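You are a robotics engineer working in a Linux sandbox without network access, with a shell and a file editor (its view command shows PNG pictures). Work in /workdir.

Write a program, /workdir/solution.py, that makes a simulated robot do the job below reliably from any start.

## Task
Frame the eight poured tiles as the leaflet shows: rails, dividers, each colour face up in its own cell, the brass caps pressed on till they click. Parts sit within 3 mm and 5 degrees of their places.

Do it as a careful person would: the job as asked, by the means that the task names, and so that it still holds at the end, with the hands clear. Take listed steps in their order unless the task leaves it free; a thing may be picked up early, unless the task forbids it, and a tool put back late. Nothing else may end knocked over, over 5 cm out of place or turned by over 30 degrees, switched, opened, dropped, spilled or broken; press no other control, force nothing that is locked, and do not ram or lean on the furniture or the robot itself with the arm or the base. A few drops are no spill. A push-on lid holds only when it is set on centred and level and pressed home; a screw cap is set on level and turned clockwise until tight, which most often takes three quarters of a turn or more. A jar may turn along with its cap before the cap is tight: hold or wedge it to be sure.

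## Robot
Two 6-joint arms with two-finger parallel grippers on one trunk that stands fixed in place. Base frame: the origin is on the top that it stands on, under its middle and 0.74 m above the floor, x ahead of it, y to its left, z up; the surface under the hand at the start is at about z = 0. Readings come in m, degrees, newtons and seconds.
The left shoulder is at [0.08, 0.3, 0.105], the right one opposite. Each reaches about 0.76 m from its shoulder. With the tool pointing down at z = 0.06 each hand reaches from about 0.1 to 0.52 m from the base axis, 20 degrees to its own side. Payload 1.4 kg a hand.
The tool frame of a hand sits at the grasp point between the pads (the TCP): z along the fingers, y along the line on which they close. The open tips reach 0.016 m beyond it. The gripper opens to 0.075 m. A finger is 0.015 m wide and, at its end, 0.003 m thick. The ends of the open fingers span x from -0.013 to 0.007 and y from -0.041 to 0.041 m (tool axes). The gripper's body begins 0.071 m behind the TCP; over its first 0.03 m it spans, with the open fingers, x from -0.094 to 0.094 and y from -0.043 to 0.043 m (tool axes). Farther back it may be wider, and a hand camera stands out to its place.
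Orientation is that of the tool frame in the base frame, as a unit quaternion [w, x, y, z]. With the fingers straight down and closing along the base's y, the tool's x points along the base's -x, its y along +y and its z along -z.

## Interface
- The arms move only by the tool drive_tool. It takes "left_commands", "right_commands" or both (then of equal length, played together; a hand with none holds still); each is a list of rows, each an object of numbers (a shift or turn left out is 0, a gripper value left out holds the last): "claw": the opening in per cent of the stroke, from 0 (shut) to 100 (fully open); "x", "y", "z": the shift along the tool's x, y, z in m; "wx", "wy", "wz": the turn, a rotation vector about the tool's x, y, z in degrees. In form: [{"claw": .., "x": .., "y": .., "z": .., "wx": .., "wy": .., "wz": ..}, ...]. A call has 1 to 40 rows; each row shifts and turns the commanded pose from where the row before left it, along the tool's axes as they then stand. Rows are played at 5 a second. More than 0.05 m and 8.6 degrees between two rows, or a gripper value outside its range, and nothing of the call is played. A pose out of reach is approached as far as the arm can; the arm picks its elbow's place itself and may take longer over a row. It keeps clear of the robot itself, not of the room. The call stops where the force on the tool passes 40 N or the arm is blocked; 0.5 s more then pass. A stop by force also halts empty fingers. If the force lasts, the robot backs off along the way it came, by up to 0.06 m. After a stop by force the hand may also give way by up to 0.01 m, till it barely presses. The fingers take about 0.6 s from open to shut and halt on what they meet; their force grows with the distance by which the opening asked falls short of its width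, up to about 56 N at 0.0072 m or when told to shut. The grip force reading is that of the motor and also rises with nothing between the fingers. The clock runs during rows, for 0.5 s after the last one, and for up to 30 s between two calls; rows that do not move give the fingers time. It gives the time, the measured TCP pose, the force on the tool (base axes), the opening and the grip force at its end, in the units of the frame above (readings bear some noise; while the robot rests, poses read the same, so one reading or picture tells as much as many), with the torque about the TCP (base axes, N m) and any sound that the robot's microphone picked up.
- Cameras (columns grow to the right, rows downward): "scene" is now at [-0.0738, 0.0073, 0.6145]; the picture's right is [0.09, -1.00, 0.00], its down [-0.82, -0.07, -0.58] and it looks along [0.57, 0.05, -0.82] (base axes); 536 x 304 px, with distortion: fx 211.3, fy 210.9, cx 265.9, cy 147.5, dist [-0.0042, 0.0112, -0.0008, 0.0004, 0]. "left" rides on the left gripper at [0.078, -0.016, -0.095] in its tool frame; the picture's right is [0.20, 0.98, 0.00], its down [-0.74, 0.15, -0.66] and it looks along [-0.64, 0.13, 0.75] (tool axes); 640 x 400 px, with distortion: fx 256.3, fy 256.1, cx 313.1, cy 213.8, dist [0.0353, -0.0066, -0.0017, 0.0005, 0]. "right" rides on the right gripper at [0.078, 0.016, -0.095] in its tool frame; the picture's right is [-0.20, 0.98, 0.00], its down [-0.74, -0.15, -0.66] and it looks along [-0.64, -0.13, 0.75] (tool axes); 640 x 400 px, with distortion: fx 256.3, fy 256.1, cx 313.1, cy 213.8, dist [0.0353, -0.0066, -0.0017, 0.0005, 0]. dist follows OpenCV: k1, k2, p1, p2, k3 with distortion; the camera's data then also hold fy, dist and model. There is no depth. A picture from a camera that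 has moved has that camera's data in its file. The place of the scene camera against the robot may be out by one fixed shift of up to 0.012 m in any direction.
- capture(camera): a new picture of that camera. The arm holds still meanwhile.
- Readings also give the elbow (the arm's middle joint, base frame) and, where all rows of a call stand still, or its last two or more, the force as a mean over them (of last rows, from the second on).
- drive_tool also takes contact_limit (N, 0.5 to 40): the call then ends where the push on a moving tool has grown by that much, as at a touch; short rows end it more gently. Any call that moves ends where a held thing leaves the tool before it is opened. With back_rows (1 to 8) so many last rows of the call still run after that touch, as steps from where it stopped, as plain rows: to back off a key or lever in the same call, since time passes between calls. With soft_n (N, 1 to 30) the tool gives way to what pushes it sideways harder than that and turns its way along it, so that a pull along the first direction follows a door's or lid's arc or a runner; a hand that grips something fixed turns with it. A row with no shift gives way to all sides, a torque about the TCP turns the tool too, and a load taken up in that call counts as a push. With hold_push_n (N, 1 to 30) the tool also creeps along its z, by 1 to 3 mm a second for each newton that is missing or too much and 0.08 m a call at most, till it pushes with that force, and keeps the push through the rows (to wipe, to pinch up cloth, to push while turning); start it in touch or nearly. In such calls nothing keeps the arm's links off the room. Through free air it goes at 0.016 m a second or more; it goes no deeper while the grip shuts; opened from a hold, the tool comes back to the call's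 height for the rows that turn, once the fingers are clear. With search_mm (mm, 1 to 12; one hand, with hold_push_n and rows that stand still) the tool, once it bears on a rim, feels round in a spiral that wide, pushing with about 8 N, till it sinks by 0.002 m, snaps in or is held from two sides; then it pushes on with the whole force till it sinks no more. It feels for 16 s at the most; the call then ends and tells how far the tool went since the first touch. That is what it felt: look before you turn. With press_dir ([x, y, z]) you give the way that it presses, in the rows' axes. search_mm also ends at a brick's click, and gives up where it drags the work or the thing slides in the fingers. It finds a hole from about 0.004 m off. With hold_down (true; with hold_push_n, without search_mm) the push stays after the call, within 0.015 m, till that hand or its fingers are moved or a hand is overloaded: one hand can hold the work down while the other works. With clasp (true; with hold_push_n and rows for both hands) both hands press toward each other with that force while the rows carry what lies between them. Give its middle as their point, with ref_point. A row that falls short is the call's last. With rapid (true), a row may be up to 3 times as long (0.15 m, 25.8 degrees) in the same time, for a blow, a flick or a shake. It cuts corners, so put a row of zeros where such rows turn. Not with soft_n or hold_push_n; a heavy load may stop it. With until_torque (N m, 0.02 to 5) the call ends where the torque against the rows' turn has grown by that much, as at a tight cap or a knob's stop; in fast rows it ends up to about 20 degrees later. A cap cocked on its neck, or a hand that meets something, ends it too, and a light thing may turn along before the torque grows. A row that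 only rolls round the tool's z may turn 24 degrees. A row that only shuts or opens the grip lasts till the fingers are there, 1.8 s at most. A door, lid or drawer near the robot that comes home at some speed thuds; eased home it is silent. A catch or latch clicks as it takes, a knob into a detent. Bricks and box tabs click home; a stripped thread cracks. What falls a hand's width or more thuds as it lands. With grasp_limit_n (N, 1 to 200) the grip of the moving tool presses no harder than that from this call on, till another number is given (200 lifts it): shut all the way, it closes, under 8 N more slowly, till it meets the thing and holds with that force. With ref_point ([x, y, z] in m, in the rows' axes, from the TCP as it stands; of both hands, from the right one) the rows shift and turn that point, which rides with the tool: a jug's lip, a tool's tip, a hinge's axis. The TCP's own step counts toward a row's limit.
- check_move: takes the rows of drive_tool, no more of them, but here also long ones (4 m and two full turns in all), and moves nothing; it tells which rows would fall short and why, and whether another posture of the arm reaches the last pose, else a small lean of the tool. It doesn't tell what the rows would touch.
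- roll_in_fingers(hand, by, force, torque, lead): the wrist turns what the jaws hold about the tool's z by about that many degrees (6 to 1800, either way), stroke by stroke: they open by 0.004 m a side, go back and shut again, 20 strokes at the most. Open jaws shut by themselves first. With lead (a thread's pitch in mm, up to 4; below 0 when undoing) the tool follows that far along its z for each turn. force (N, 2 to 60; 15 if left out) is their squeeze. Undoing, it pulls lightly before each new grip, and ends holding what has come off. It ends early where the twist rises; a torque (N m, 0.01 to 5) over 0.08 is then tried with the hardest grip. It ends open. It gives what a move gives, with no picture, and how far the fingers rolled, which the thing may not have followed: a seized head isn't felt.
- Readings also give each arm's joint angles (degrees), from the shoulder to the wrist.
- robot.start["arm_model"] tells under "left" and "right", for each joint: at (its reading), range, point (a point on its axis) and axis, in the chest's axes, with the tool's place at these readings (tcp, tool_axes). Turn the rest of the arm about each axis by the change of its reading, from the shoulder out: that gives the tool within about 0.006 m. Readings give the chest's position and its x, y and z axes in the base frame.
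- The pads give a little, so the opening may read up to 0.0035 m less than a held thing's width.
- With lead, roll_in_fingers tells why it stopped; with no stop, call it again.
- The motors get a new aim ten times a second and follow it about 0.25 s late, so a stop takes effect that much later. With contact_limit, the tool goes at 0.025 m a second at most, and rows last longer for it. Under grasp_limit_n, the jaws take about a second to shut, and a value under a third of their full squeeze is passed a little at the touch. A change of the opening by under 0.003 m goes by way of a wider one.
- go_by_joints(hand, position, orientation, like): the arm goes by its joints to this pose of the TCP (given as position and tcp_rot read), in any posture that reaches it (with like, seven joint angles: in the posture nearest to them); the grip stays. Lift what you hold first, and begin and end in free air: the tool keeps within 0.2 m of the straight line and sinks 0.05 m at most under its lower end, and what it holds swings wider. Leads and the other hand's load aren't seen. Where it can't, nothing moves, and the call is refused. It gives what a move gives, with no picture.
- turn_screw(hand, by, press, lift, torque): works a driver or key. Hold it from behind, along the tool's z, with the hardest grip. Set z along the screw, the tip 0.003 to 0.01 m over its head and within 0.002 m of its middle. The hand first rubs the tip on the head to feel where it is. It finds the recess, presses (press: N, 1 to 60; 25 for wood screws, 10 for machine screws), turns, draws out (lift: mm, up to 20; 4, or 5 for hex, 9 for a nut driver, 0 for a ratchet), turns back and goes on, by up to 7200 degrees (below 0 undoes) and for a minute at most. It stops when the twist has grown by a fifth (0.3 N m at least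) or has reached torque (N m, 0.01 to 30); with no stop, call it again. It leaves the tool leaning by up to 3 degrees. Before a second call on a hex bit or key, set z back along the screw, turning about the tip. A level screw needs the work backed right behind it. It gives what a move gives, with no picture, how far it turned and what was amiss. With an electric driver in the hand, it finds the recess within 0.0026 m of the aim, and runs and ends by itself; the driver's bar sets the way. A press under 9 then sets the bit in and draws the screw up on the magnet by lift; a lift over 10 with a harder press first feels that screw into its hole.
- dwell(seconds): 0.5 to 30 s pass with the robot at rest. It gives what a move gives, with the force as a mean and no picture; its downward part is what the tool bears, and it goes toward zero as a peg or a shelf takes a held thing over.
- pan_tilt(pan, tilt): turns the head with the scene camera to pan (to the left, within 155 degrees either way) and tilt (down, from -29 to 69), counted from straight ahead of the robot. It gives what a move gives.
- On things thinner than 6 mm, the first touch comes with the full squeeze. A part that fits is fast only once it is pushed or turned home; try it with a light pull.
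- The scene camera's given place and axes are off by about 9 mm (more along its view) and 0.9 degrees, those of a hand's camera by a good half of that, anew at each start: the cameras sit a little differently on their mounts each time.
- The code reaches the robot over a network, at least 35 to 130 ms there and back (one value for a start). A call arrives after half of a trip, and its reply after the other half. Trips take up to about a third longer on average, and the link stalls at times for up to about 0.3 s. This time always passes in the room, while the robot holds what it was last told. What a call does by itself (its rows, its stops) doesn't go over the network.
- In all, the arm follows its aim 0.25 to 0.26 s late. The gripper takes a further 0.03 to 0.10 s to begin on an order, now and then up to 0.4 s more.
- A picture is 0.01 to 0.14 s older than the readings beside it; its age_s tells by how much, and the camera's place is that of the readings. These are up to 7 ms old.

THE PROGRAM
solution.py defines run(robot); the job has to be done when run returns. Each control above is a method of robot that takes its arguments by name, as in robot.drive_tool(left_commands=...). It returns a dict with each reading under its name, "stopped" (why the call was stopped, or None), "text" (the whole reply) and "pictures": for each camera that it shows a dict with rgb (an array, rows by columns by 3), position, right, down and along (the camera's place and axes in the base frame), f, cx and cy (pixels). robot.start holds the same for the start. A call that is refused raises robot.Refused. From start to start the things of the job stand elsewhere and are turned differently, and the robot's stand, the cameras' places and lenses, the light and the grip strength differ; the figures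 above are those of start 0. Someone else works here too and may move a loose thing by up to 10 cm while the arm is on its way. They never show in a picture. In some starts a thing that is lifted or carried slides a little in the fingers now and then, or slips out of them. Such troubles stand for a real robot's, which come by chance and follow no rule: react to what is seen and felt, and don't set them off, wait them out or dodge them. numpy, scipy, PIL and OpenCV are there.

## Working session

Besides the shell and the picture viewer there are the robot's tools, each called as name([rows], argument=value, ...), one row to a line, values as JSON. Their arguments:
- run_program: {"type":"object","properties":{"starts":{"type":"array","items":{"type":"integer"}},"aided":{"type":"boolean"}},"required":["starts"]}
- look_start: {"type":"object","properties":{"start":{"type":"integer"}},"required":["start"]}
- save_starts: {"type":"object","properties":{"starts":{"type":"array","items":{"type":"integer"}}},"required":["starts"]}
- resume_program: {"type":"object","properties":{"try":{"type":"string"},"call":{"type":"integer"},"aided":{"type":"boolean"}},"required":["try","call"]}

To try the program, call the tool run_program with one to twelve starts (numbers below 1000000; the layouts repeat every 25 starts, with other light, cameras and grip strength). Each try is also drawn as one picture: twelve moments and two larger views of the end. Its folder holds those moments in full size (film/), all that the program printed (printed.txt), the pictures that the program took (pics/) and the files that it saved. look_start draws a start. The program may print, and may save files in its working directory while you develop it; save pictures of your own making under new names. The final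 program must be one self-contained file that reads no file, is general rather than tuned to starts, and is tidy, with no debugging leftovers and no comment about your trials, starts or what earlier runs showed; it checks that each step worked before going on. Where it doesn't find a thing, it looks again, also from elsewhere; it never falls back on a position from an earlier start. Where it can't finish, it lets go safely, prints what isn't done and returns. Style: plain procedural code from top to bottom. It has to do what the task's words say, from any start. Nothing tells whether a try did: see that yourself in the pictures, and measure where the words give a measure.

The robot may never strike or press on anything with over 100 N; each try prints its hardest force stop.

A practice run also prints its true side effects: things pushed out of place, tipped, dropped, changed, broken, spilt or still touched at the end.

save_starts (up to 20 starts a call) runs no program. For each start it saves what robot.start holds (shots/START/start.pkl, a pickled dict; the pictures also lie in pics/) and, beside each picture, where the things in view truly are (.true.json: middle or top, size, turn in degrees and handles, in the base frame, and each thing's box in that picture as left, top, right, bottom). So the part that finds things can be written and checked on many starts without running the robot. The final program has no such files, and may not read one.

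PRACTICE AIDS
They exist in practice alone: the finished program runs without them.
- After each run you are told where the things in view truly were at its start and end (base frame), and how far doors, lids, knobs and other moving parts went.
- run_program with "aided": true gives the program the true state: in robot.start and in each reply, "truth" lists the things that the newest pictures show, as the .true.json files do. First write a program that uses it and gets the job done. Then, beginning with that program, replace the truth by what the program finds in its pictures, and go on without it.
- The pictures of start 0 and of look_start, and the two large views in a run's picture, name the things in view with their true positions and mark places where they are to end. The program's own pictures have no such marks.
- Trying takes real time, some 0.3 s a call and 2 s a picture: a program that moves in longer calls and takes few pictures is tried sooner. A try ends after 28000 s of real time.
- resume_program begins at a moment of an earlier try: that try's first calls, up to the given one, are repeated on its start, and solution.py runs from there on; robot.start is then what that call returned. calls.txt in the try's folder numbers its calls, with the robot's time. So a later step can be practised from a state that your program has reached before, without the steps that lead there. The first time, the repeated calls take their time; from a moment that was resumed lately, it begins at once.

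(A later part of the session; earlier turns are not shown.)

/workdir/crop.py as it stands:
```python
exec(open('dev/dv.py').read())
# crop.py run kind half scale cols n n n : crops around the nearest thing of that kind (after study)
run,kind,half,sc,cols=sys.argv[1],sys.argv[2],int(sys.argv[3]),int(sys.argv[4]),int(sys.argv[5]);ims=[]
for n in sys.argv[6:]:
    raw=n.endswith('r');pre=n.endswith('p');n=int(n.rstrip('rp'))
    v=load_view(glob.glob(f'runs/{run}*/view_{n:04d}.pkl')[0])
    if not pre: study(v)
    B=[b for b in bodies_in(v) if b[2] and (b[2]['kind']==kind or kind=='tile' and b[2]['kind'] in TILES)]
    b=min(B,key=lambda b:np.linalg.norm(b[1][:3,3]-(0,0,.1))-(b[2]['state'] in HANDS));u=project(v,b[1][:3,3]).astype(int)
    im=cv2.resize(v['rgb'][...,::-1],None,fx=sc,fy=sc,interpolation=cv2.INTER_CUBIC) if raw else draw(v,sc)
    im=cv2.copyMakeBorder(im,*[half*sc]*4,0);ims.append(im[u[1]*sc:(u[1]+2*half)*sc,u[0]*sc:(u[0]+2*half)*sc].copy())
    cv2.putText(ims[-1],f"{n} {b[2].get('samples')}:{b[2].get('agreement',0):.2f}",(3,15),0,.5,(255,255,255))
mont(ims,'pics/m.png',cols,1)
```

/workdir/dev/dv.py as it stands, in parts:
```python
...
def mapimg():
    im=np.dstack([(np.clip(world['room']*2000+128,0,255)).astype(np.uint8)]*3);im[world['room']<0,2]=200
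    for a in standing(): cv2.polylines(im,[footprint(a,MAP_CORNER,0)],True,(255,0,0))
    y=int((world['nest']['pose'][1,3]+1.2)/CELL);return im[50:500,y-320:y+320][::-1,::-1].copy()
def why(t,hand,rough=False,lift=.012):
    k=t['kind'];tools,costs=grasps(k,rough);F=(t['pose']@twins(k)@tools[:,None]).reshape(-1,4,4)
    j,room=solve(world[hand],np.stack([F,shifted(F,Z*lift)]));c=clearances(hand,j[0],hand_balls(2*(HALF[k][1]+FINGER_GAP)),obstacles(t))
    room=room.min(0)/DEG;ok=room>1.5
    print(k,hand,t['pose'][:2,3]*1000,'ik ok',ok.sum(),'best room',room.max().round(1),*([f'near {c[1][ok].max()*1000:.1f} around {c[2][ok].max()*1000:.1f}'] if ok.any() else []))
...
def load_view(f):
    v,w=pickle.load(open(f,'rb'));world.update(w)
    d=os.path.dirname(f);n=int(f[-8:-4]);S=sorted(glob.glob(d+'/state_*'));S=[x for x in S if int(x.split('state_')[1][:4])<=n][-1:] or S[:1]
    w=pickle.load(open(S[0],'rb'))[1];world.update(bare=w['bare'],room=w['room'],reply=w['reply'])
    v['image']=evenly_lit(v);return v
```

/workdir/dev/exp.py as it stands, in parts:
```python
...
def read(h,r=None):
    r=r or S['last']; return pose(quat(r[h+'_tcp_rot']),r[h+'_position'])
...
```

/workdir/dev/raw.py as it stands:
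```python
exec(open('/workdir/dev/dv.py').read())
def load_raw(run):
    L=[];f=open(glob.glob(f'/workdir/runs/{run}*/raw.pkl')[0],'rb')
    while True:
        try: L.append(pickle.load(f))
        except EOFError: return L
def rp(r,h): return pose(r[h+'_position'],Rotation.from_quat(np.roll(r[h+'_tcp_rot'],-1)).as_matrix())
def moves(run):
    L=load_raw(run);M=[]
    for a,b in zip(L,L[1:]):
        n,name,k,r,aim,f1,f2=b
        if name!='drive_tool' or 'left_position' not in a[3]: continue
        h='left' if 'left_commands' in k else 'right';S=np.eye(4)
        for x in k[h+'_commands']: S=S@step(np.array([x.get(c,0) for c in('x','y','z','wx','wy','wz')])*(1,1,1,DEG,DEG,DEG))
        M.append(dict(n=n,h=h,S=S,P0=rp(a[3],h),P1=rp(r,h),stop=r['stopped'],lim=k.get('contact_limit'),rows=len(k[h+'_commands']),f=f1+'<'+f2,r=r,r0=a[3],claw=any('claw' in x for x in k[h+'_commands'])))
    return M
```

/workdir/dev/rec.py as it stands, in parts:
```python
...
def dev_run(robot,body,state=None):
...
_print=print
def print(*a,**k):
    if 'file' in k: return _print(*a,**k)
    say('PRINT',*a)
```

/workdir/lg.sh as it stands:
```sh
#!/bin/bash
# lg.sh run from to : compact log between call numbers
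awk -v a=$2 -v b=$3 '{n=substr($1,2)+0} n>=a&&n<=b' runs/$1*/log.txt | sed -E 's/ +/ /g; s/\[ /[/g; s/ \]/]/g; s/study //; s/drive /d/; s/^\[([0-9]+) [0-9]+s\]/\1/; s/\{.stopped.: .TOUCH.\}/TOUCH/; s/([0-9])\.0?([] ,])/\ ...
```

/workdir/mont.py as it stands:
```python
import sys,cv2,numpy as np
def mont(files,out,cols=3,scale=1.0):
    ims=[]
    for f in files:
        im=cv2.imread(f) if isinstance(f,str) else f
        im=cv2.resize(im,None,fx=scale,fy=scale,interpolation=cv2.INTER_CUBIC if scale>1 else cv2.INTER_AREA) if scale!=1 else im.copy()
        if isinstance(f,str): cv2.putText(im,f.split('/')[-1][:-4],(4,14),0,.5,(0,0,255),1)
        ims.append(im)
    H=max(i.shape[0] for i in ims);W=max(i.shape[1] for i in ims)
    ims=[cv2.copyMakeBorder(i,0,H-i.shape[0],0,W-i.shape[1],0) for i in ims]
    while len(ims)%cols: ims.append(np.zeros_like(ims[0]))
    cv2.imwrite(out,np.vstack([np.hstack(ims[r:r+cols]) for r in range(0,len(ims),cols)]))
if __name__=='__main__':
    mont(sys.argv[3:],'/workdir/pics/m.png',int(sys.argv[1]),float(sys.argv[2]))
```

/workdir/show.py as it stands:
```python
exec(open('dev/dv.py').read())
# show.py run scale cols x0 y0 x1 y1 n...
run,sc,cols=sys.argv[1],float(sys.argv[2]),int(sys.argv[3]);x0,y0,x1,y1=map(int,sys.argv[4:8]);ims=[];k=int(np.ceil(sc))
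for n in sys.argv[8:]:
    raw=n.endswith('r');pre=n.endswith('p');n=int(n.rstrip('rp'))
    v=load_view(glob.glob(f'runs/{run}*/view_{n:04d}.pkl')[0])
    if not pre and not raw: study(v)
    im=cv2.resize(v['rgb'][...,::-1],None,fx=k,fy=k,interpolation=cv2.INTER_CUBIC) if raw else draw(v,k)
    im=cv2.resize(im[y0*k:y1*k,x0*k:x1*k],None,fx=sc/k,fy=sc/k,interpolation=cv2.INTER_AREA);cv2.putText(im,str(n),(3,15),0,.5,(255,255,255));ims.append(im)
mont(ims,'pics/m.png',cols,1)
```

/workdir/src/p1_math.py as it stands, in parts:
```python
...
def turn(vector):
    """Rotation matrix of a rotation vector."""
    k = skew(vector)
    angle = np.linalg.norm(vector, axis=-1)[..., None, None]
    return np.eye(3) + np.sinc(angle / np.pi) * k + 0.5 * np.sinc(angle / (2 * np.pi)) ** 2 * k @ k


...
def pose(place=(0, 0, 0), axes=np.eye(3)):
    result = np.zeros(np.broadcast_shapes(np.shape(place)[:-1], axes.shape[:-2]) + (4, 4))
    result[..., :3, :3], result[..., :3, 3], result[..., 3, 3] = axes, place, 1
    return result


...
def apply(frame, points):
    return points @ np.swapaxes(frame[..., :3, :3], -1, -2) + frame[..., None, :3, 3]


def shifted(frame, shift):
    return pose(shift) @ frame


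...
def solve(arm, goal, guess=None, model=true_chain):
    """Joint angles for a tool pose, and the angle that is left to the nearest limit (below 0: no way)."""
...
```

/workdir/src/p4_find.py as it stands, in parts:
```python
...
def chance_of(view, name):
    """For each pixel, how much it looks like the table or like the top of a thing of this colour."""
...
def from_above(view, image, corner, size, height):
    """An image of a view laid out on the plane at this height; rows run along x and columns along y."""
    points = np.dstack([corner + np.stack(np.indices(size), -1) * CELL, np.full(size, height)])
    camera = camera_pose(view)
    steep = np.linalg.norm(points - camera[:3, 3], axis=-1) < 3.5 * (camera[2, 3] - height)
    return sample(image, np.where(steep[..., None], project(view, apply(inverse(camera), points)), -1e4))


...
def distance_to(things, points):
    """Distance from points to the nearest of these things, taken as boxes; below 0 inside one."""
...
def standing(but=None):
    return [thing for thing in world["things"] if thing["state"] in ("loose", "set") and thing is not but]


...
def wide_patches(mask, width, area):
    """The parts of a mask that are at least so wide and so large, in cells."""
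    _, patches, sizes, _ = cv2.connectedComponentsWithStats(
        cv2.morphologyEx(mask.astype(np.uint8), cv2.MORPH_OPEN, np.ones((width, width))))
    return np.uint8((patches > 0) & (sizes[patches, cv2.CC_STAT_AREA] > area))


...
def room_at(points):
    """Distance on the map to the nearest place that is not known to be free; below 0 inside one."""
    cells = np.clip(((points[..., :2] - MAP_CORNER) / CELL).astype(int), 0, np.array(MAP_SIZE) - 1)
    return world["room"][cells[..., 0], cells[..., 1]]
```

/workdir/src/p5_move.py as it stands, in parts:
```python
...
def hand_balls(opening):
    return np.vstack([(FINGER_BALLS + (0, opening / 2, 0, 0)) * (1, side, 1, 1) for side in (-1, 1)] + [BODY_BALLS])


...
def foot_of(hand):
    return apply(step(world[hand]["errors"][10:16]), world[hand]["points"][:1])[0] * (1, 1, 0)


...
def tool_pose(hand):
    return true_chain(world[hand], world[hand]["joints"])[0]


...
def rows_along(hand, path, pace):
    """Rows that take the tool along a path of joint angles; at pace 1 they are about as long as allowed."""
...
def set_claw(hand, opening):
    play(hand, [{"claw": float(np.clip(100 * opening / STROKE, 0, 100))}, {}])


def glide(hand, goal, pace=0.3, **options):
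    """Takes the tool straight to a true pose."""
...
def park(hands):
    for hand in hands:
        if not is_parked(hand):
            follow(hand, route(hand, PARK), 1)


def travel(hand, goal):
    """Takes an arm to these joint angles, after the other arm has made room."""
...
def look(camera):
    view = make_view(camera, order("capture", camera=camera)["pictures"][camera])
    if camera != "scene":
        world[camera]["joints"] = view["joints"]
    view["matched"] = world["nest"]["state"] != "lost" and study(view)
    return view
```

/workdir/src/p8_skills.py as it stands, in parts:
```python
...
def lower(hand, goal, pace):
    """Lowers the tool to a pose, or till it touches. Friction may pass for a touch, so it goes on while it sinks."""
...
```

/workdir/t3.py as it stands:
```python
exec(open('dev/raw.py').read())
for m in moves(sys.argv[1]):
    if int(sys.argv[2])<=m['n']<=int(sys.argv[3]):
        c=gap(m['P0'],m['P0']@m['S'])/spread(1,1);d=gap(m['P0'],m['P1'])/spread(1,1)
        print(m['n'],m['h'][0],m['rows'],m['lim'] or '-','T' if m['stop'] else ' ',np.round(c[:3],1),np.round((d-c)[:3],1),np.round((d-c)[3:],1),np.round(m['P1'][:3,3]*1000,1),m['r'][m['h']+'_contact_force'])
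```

```bash
cd /workdir; export OPENBLAS_NUM_THREADS=1; python3 crop.py 017_start100 cap 40 4 5 152 152r 159 159r 173p; cp pics/m.png pics/a.png; python3 crop.py 017_start103 cap 40 4 5 161p 161r 168p 168r 177r 196r 198p 198r 200r 205r 2>/dev/null || python3 crop.py 017_start103 cap 40 4 5 161p 161r 168p 168r 177r 193 198p 198r 200r 205r; python3 -c "
import cv2,numpy as np
cv2.imwrite('pics/m.png',np.vstack([cv2.imread('pics/a.png'),cv2.imread('pics/m.png')]))"
```

```text
(no output)
```

View /workdir/pics/m.png

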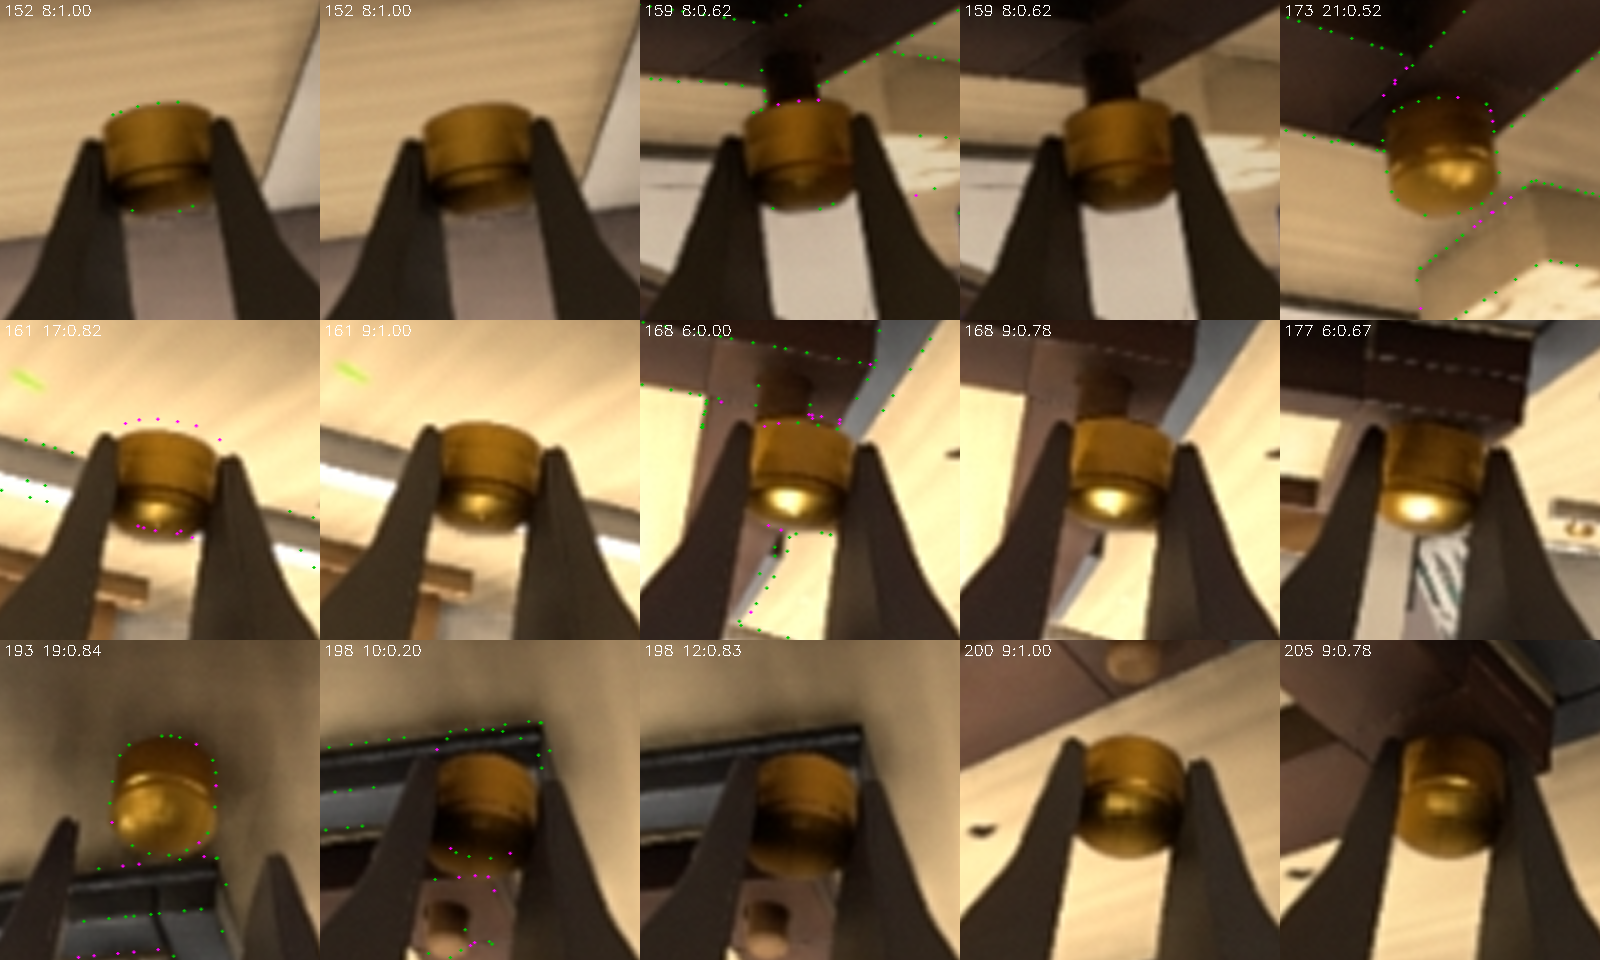

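```bash
cd /workdir; export OPENBLAS_NUM_THREADS=1; ./lg.sh 017_start102 204 212 200 | uniq; python3 t3.py 017_start102 205 208; ./lg.sh 017_start103 261 270 140 | uniq;  cat > t.py <<'E'
exec(open('dev/raw.py').read())
for n,name,k,r,aim,*f in load_raw('017_start102'):
    if n in(206,207,208): print(n,r['right_joint angles'],np.round(aim['right']/DEG,1),[ (a,b) for a,b in r.items() if not a.startswith(('left','right','chest','head'))])
ims=[]
for run in ('017_start101','017_start103'):
    world.update(pickle.load(open(glob.glob(f'runs/{run}/state_*_end.pkl')[0],'rb'))[1])
    for t in standing():
        if t['state']=='loose' and t['kind'] in('cap','short divider'):
            for h in HANDS: why(t,h,True,.008)
    ims.append(mapimg())
mont(ims,'pics/m.png',2,1)
E
python3 t.py
```

```text
204 r 0.97 cam 0.9 
204 SITS True 105 0.95 0.92 [0.3 0.7 0.1 0 -0 -0.1] true z 19 t0
204 === BRING short rail [0 -133]
204 plan short rail [156 -414] r c0.6 p25 
206 dr 13 472.6 F [0.5, 0.1, -0.3] op 0.0439 {'right hand out of reach, approached as far as the arm can': "row 13 (row 13: the arm would meet the robot's body; short by 0.007 m and 2 degrees)"}
207 dr 1 10.7 F [0.5, -0.1, 0.7] op 0.0439 {'right hand out of reach, approached as far as the arm can': "row 1 (row 1: the arm would meet the robot's body; short by 0.009 m and 2 degrees)"}
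208 dr 1 3.6 F [0.9, 0, -0.5] op 0.0439 {'right hand out of reach, approached as far as the arm can': "row 1 (row 1: the arm would meet the robot's body; short by 0.003 m and 1 degrees)"}
208 PRINT Trying again: the right arm did not get to its place
208 === BRING short rail [0 -133]
208 plan short rail [156 -414] r c0.6 p25 
210 dr 1 3.3 F [1, -0.5, -0.4] op 0.0439 {'right hand out of reach, approached as far as the arm can': "row 1 (row 1: the arm would meet the robot's body; short by 0.003 m and 1 degrees)"}
211 dr 1 3.3 F [1.5, -0.3, -0.2] op 0.0439 {'right hand out of reach, approached as far as the arm can': "row 1 (row 1: the arm would meet the robot's body; short by 0.003 m and 1 degrees)"}
212 dr 1 3.3 F [0.2, 0.3, -0.6] op 0.0439 {'right hand out of reach, approached as far as the arm can': "row 1 (row 1: the arm would meet the robot's body; short by 0.003 m and 1 degrees)"}
212 PRINT Trying again: the right arm did not get to its place
212 === BRING short rail [0 -133]
212 plan short rail [156 -414] r c0.6 p25 
205 r 2 -   [0. 0. 0.] [-0.1  0.5  0.1] [-0.3 -0.2  0.4] [311.  -61.3 120.3] [0.0, 0.0, -0.9]
206 r 13 -   [-176.9 -354.1  -45.8] [ 7.4 -2.   0.8] [-0.9 -0.3  2. ] [ 141.5 -417.4   75.3] [0.5, 0.1, -0.3]
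207 r 1 -   [-10.    3.   -2.2] [ 8.9 -1.9  1.4] [-0.4 -0.   2.4] [ 140.4 -416.3   74.5] [0.5, -0.1, 0.7]
208 r 1 -   [-3.5  0.7 -0.6] [ 2.6 -0.6  0.6] [-0.1  0.1  1. ] [ 139.5 -416.2   74.5] [0.9, 0.0, -0.5]
261 r 0.95 cam 0.4 
261 SITS True 18 0.83 0.6 [0.1 0.1 0 -0 -0 0] 
261 === BRING cap [-69 -133]
261 plan cap [715 -150] NONE 
263 r 0.95 cam 1.3 
263 plan cap [715 -150] NONE 
265 r 0.95 cam 1.1 
265 plan cap [715 -150] NONE 
267 r 0.95 cam 0.5 
267 plan cap [715 -150] NONE 
269 r 0.96 cam 0.5 
269 PRINT Trying again: there is no way to take the cap
269 === BRING cap [-69 -133]
269 plan cap [716 -150] NONE 
206 [-65.0, -42.2, 0.0, 142.8, 60.7, 71.6, -42.4] [ 47.  -10.3 121.9  28.1  92.7 -17.5] [('stopped', None), ('clock', 295.8)]
207 [-65.1, -41.9, 0.0, 142.8, 61.2, 71.6, -42.5] [-65.  -42.  142.8  60.7  71.6 -42.5] [('stopped', None), ('clock', 296.6)]
208 [-65.6, -41.9, 0.0, 142.8, 61.3, 71.5, -42.9] [-67.4 -42.5 143.2  61.9  71.2 -43.3] [('stopped', None), ('clock', 297.4)]
short divider left [ 585.88 -486.85] ik ok 0 best room -57.3
short divider right [ 585.88 -486.85] ik ok 200 best room 15.5 near 290.0 around -31.0
cap left [ 715.96 -150.05] ik ok 0 best room -57.3
cap right [ 715.96 -150.05] ik ok 0 best room -57.3
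short divider left [ 445.2  -198.08] ik ok 44 best room 14.4 near 12.6 around 129.0
short divider right [ 445.2  -198.08] ik ok 563 best room 34.0 near 55.2 around 129.0
short divider left [ 596.05 -170.99] ik ok 0 best room -2.8
short divider right [ 596.05 -170.99] ik ok 213 best room 22.3 near 58.1 around 52.9
short divider left [ 665.06 -275.09] ik ok 0 best room -57.3
short divider right [ 665.06 -275.09] ik ok 81 best room 14.1 near 67.1 around 78.5
```

View /workdir/pics/m.png

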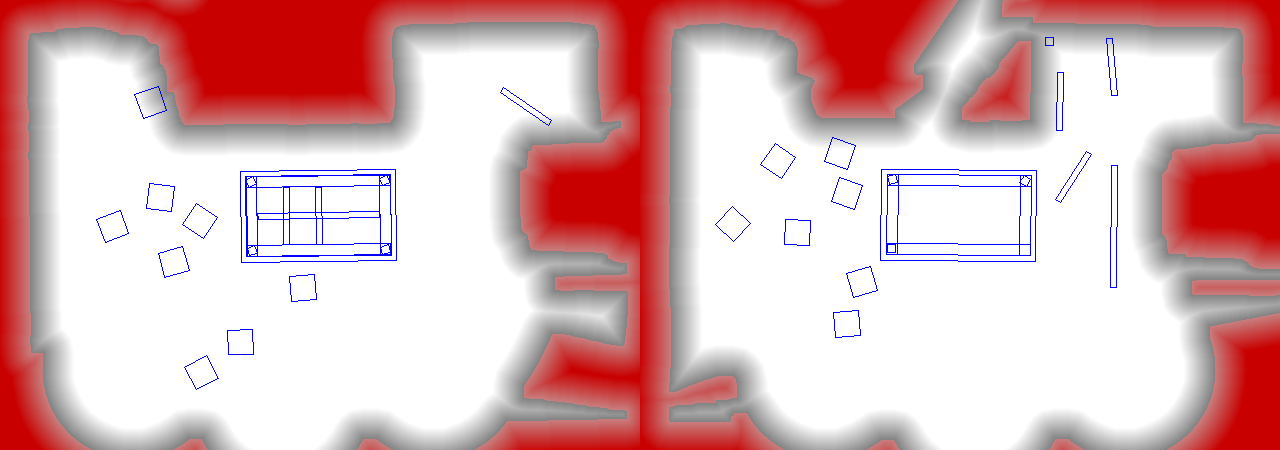

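```bash
cd /workdir; export OPENBLAS_NUM_THREADS=1; python3 - <<'E'
import cv2,glob
from mont import mont
ims=[]
for r in ('101','103'):
    f=sorted(glob.glob(f'runs/017_start{r}/pics/*_scene.png'))
    ims.append(cv2.resize(cv2.imread(f[-1]),None,fx=1.8,fy=1.8,interpolation=cv2.INTER_CUBIC))
f=sorted(glob.glob(f'runs/017_start103/pics/*_right.png'));ims.append(cv2.resize(cv2.imread(f[-1]),(965,547)))
ims.append(cv2.resize(cv2.imread('runs/017_start101/v0453.jpg'),(965,547)))
mont(ims,'pics/a.png',2,1)
E
```

```text
(no output)
```

View /workdir/pics/a.png

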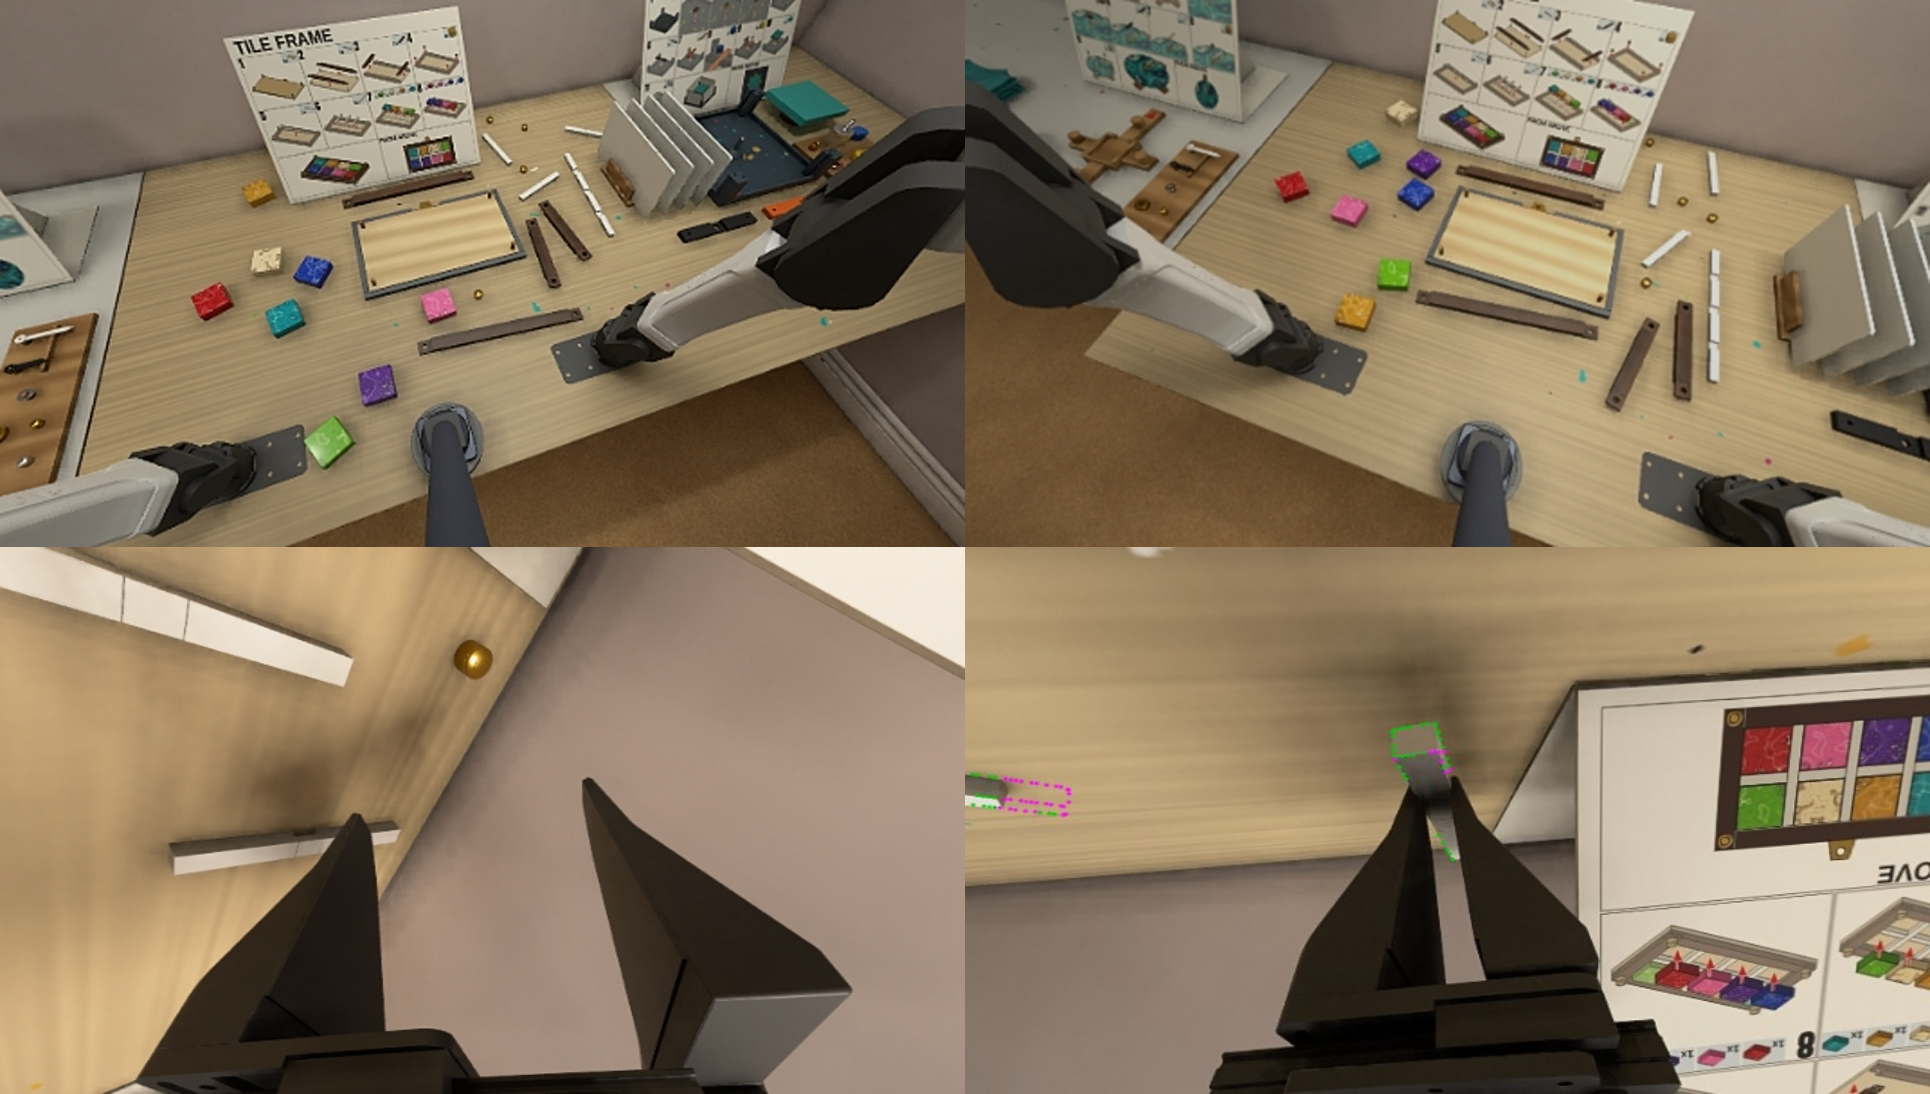

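```bash
cd /workdir; export OPENBLAS_NUM_THREADS=1; cat > t.py <<'E'
exec(open('dev/raw.py').read())
run='017_start103'
world.update(pickle.load(open(glob.glob(f'runs/{run}/state_*_end.pkl')[0],'rb'))[1])
LEAST_ELBOW=0;a=world['right'];print(a['range']/DEG,a['points'],foot_of('right'),a['errors'][:10]/DEG)
for pitch in (30,35,40,44,48):
    out=[]
    for r in (.58,.6,.62,.64,.65,.66,.67,.68):
        F=pose(foot_of('right')+(r,0,0.0),turn(-Y*pitch*DEG)@DOWN);tips=apply(pose(axes=F[:3,:3]),np.array([(7,0,16),(-5,0,16)])*MM);F[:3,3]+=(-tips[:,0].mean(),0,.002-tips[:,2].min())
        j,room=solve(a,F);out.append(round(j[2]/DEG) if room>-1 else None)
    B=hand_balls(.02);print(pitch,out,'table clearance of body',((apply(F,B[:,:3])[:,2]-B[:,3])[-5:]*1000).round())
W=dict(world);ims=[]
for f in sorted(glob.glob(f'runs/{run}/view_*.pkl')):
    v=load_view(f)
    if v['camera']=='scene': continue
    b=wide_patches(from_above(v,chance_of(v,'bare')*v['clear'],MAP_CORNER,MAP_SIZE,0.)>.5,7,600)
    n=world['nest']['pose'][:2,3];lo=((n+(.2,-.12)-MAP_CORNER)/CELL).astype(int);c=b[lo[0]:lo[0]+80,lo[1]:lo[1]+140].sum()
    if c>50: print(f[-8:-4],c,end='; ');ims+=[v['rgb'][::2,::2,::-1],np.clip(v['image'][::2,::2,::-1],0,255).astype(np.uint8),cv2.cvtColor((chance_of(v,'bare')[::2,::2]*255).astype(np.uint8),8)]
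mont(ims[:18],'pics/m.png',6,1)
E
python3 t.py
```

```text
[[-148.  173.]
 [ -88.  118.]
 [   2.  175.]
 [ -88.   88.]
 [   2.  178.]
 [-118.  118.]] [[ 0.06 -0.3   0.06]
 [ 0.08 -0.3   0.11]
 [ 0.19 -0.3   0.34]
 [ 0.44 -0.3   0.37]
 [ 0.48 -0.3   0.3 ]
 [ 0.44 -0.3   0.26]] [ 0.06 -0.29  0.  ] [-0.37  0.26 -0.38 -1.56  0.03 -0.53  0.02  0.13  0.06 -0.01]
30 [48, 27, None, None, None, None, None, None] table clearance of body [ 82. 127.  62.  41.  41.]
35 [62, 50, 32, None, None, None, None, None] table clearance of body [ 81. 123.  55.  30.  30.]
40 [73, 63, 52, 36, 14, None, None, None] table clearance of body [ 78. 119.  48.  19.  19.]
44 [80, 72, 62, 50, 43, 33, None, None] table clearance of body [ 75. 114.  42.  10.  10.]
48 [87, 79, 71, 61, 55, 48, 40, 28] table clearance of body [ 72. 109.  35.   1.   1.]
0074 5837; 0082 5361; 
```

View /workdir/pics/m.png

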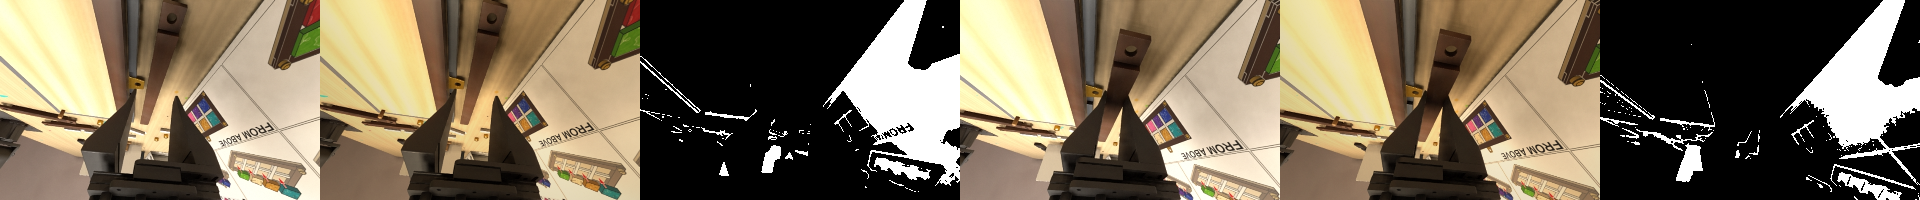

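```bash
cd /workdir; ls runs/017_start103/state_00*; cat > solution.py <<'E'
exec(open('/workdir/dev/dv.py').read())
exec(open('/workdir/dev/rec.py').read())
def body():
    h='right';park(['left']);set_claw(h,.02)
    spot_=world['board']['pose'][:3,3].copy();P=np.array([.62,-.39,0])
    _print(room_at(P),room_at(P-(.13,0,0)),distance_to(standing(),np.linspace(P,P-(.15,0,0),9)).min())
    for pitch in (50,56,62):
        F=pose(P,turn(-Y*pitch*DEG)@DOWN);tips=apply(pose(axes=F[:3,:3]),np.array([(7,0,16),(-5,0,16)])*MM);F[2,3]=-tips[:,2].min()
        travel(h,solve(world[h],shifted(F,Z*.06))[0]);look(h)
        lower(h,F,.1);look(h);T=tool_pose(h);B=hand_balls(.02)
        _print(pitch,round(np.degrees(np.arcsin(-T[2,0])),1),'tip',(apply(T,np.array([(7,0,16)])*MM)[0,2]*1000).round(1),'balls',((apply(T,B[:,:3])[:,2]-B[:,3])[-2:]*1000).round())
        glide(h,shifted(T,Z*.04))
    r=world['robot'].check_move(right_commands=rows_along(h,[np.radians([-67,-43,143,62,71,-43])],3));_print({k:v for k,v in r.items() if k!='truth'})
def run(robot):
    dev_run(robot,body,'/workdir/runs/017_start103/state_0028_bring.pkl')
E
```

```text
runs/017_start103/state_0028_bring.pkl
runs/017_start103/state_0039_set.pkl
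runs/017_start103/state_0067_bring.pkl
runs/017_start103/state_0082_set.pkl
runs/017_start103/state_0096_bring.pkl
```

resume_program(try="017_start103", call=28, aided=true)

```text
start 103: the program ran to its end; ended at 93 s after 19 calls; force stops 0; side effects: none; picture: runs/018_start103/film.png
truly, at the start (base frame, m): long frame rail middle [0.504, 0.055, 0.006], turned -89.0 degrees; short frame rail middle [0.212, -0.173, 0.006], turned -15.0 degrees; long frame rail middle [0.225, 0.026, 0.006], turned -83.0 degrees; short frame rail middle [0.26, -0.242, 0.006], turned 1.0 degrees; long divider middle [0.343, -0.285, 0.005], turned 0.0 degrees; short divider middle [0.661, -0.278, 0.005], turned -175.0 degrees; short divider middle [0.442, -0.204, 0.005], turned -33.0 degrees; short divider middle [0.592, -0.175, 0.005], turned 179.0 degrees; teal poured tile middle [0.469, 0.386, 0.01], turned 56.0 degrees; gold poured tile middle [0.145, 0.247, 0.01], turned -175.0 degrees; cream poured tile middle [0.61, 0.364, 0.01], turned 157.0 degrees; green poured tile middle [0.229, 0.217, 0.01], turned -74.0 degrees; blue poured tile middle [0.405, 0.249, 0.01], turned -108.0 degrees; purple poured tile middle [0.484, 0.263, 0.01], turned -109.0 degrees; pink poured tile middle [0.326, 0.347, 0.01], turned -93.0 degrees; red poured tile middle [0.343, 0.475, 0.01], turned -42.0 degrees
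truly, at the end (base frame, m): long frame rail middle [0.504, 0.055, 0.006], turned -89.0 degrees; short frame rail middle [0.212, -0.173, 0.006], turned -15.0 degrees; long frame rail middle [0.225, 0.026, 0.006], turned -83.0 degrees; short frame rail middle [0.26, -0.242, 0.006], turned 1.0 degrees; long divider middle [0.343, -0.285, 0.005], turned 0.0 degrees; short divider middle [0.661, -0.278, 0.005], turned -175.0 degrees; short divider middle [0.442, -0.204, 0.005], turned -33.0 degrees; short divider middle [0.592, -0.175, 0.005], turned 179.0 degrees; teal poured tile middle [0.469, 0.386, 0.01], turned 56.0 degrees; gold poured tile middle [0.145, 0.247, 0.01], turned -175.0 degrees; cream poured tile middle [0.61, 0.364, 0.01], turned 157.0 degrees; green poured tile middle [0.229, 0.217, 0.01], turned -74.0 degrees; blue poured tile middle [0.405, 0.249, 0.01], turned -108.0 degrees; purple poured tile middle [0.484, 0.263, 0.01], turned -109.0 degrees; pink poured tile middle [0.326, 0.347, 0.01], turned -93.0 degrees; red poured tile middle [0.343, 0.475, 0.01], turned -42.0 degrees
0.11587598 0.004 0.10525202464484325
50 49.9 tip 1.6 balls [-4. -4.]
56 62.2 tip 34.7 balls [1. 1.]
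62 69.3 tip 57.6 balls [7. 8.]
{'stopped': None, 'text': "right hand would fall short: row 5 (row 5: the arm would meet the robot's body; short by 0.006 m and 1.0 degrees; another posture of the arm reaches the last pose)", 'right hand would fall short': "row 5 (row 5: the arm would meet the robot's body; short by 0.006 m and 1.0 degrees; another posture of the arm reaches the last pose)", 'pictures': {}}
```

```bash
cd /workdir; export OPENBLAS_NUM_THREADS=1; ./lg.sh 017_start100 51 72 150 | uniq; ./lg.sh 017_start102 51 62 150;  python3 t3.py 017_start100 57 60;python3 show.py 017_start102 1 2 0 0 640 400 54 57p
```

```text
51 r 0.99 cam 0.7 
51 SITS True 219 0.99 0.97 [0.7 0.4 0.1 -0 -0.1 0.1] true z 19 t0
51 === BRING long rail [-69 0]
51 plan long rail [508 37] l c0.6 p15 
55 l 0.90 cam 2.1 
58 l 0.92 cam 3.5 
60 dl 3 11.1 6 F [-1.1, 0, 0.1] op 0.0332 TOUCH
60 PRINT Trying again: the fingers did not get down around the long rail
61 === BRING long rail [-69 0]
61 plan long rail [508 37] l c0.3 p15 
64 l 0.94 cam 0.7 
67 l 0.92 cam 0.2 
69 dl 3 11.9 6 F [2.9, -1.7, 0] op 0.0329 
70 pinch [-67.4 0.2 33.5] op [0.0208, 0.0751]
72 l 0.90 cam 0.4 held 161:0.94 slid [-1.1 0.2 0.2] 
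51 r 0.98 cam 1.2 
51 SITS True 242 0.99 0.98 [-0 0.4 0 0 -0.1 0] true z 19 t0
51 === BRING long rail [-69 0]
51 plan long rail [508 -137] r c0.3 p15 
54 r 0.88 cam 1.2 
57 r 0.65 cam 0.7 ['long rail:246:0.10']
57 PRINT Trying again: the long rail is not under the fingers
58 === BRING long rail [-69 0]
60 r 0.95 cam 1 
60 r 0.97 cam 0.2 
60 plan long rail [520 -165] r c0.5 p15 
57 l 2 -   [  0.7   5.1 -34.5] [-1.5  1.1 -1.3] [0.3 0.6 0.3] [494.5  99.4  38.9] [5.8, -3.0, -0.4]
59 l 1 -   [-0.1  2.7 -2.8] [ 0.7 -0.5  0.1] [ 0.1 -0.1 -0.4] [495.1 101.6  36.2] [-4.1, 0.8, -0.5]
60 l 3 6 T [ -0.1   0.1 -11.1] [ 0.3  0.  11. ] [ 0.  -0.  -0.1] [495.3 101.7  36.1] [-1.1, 0.0, 0.1]
```

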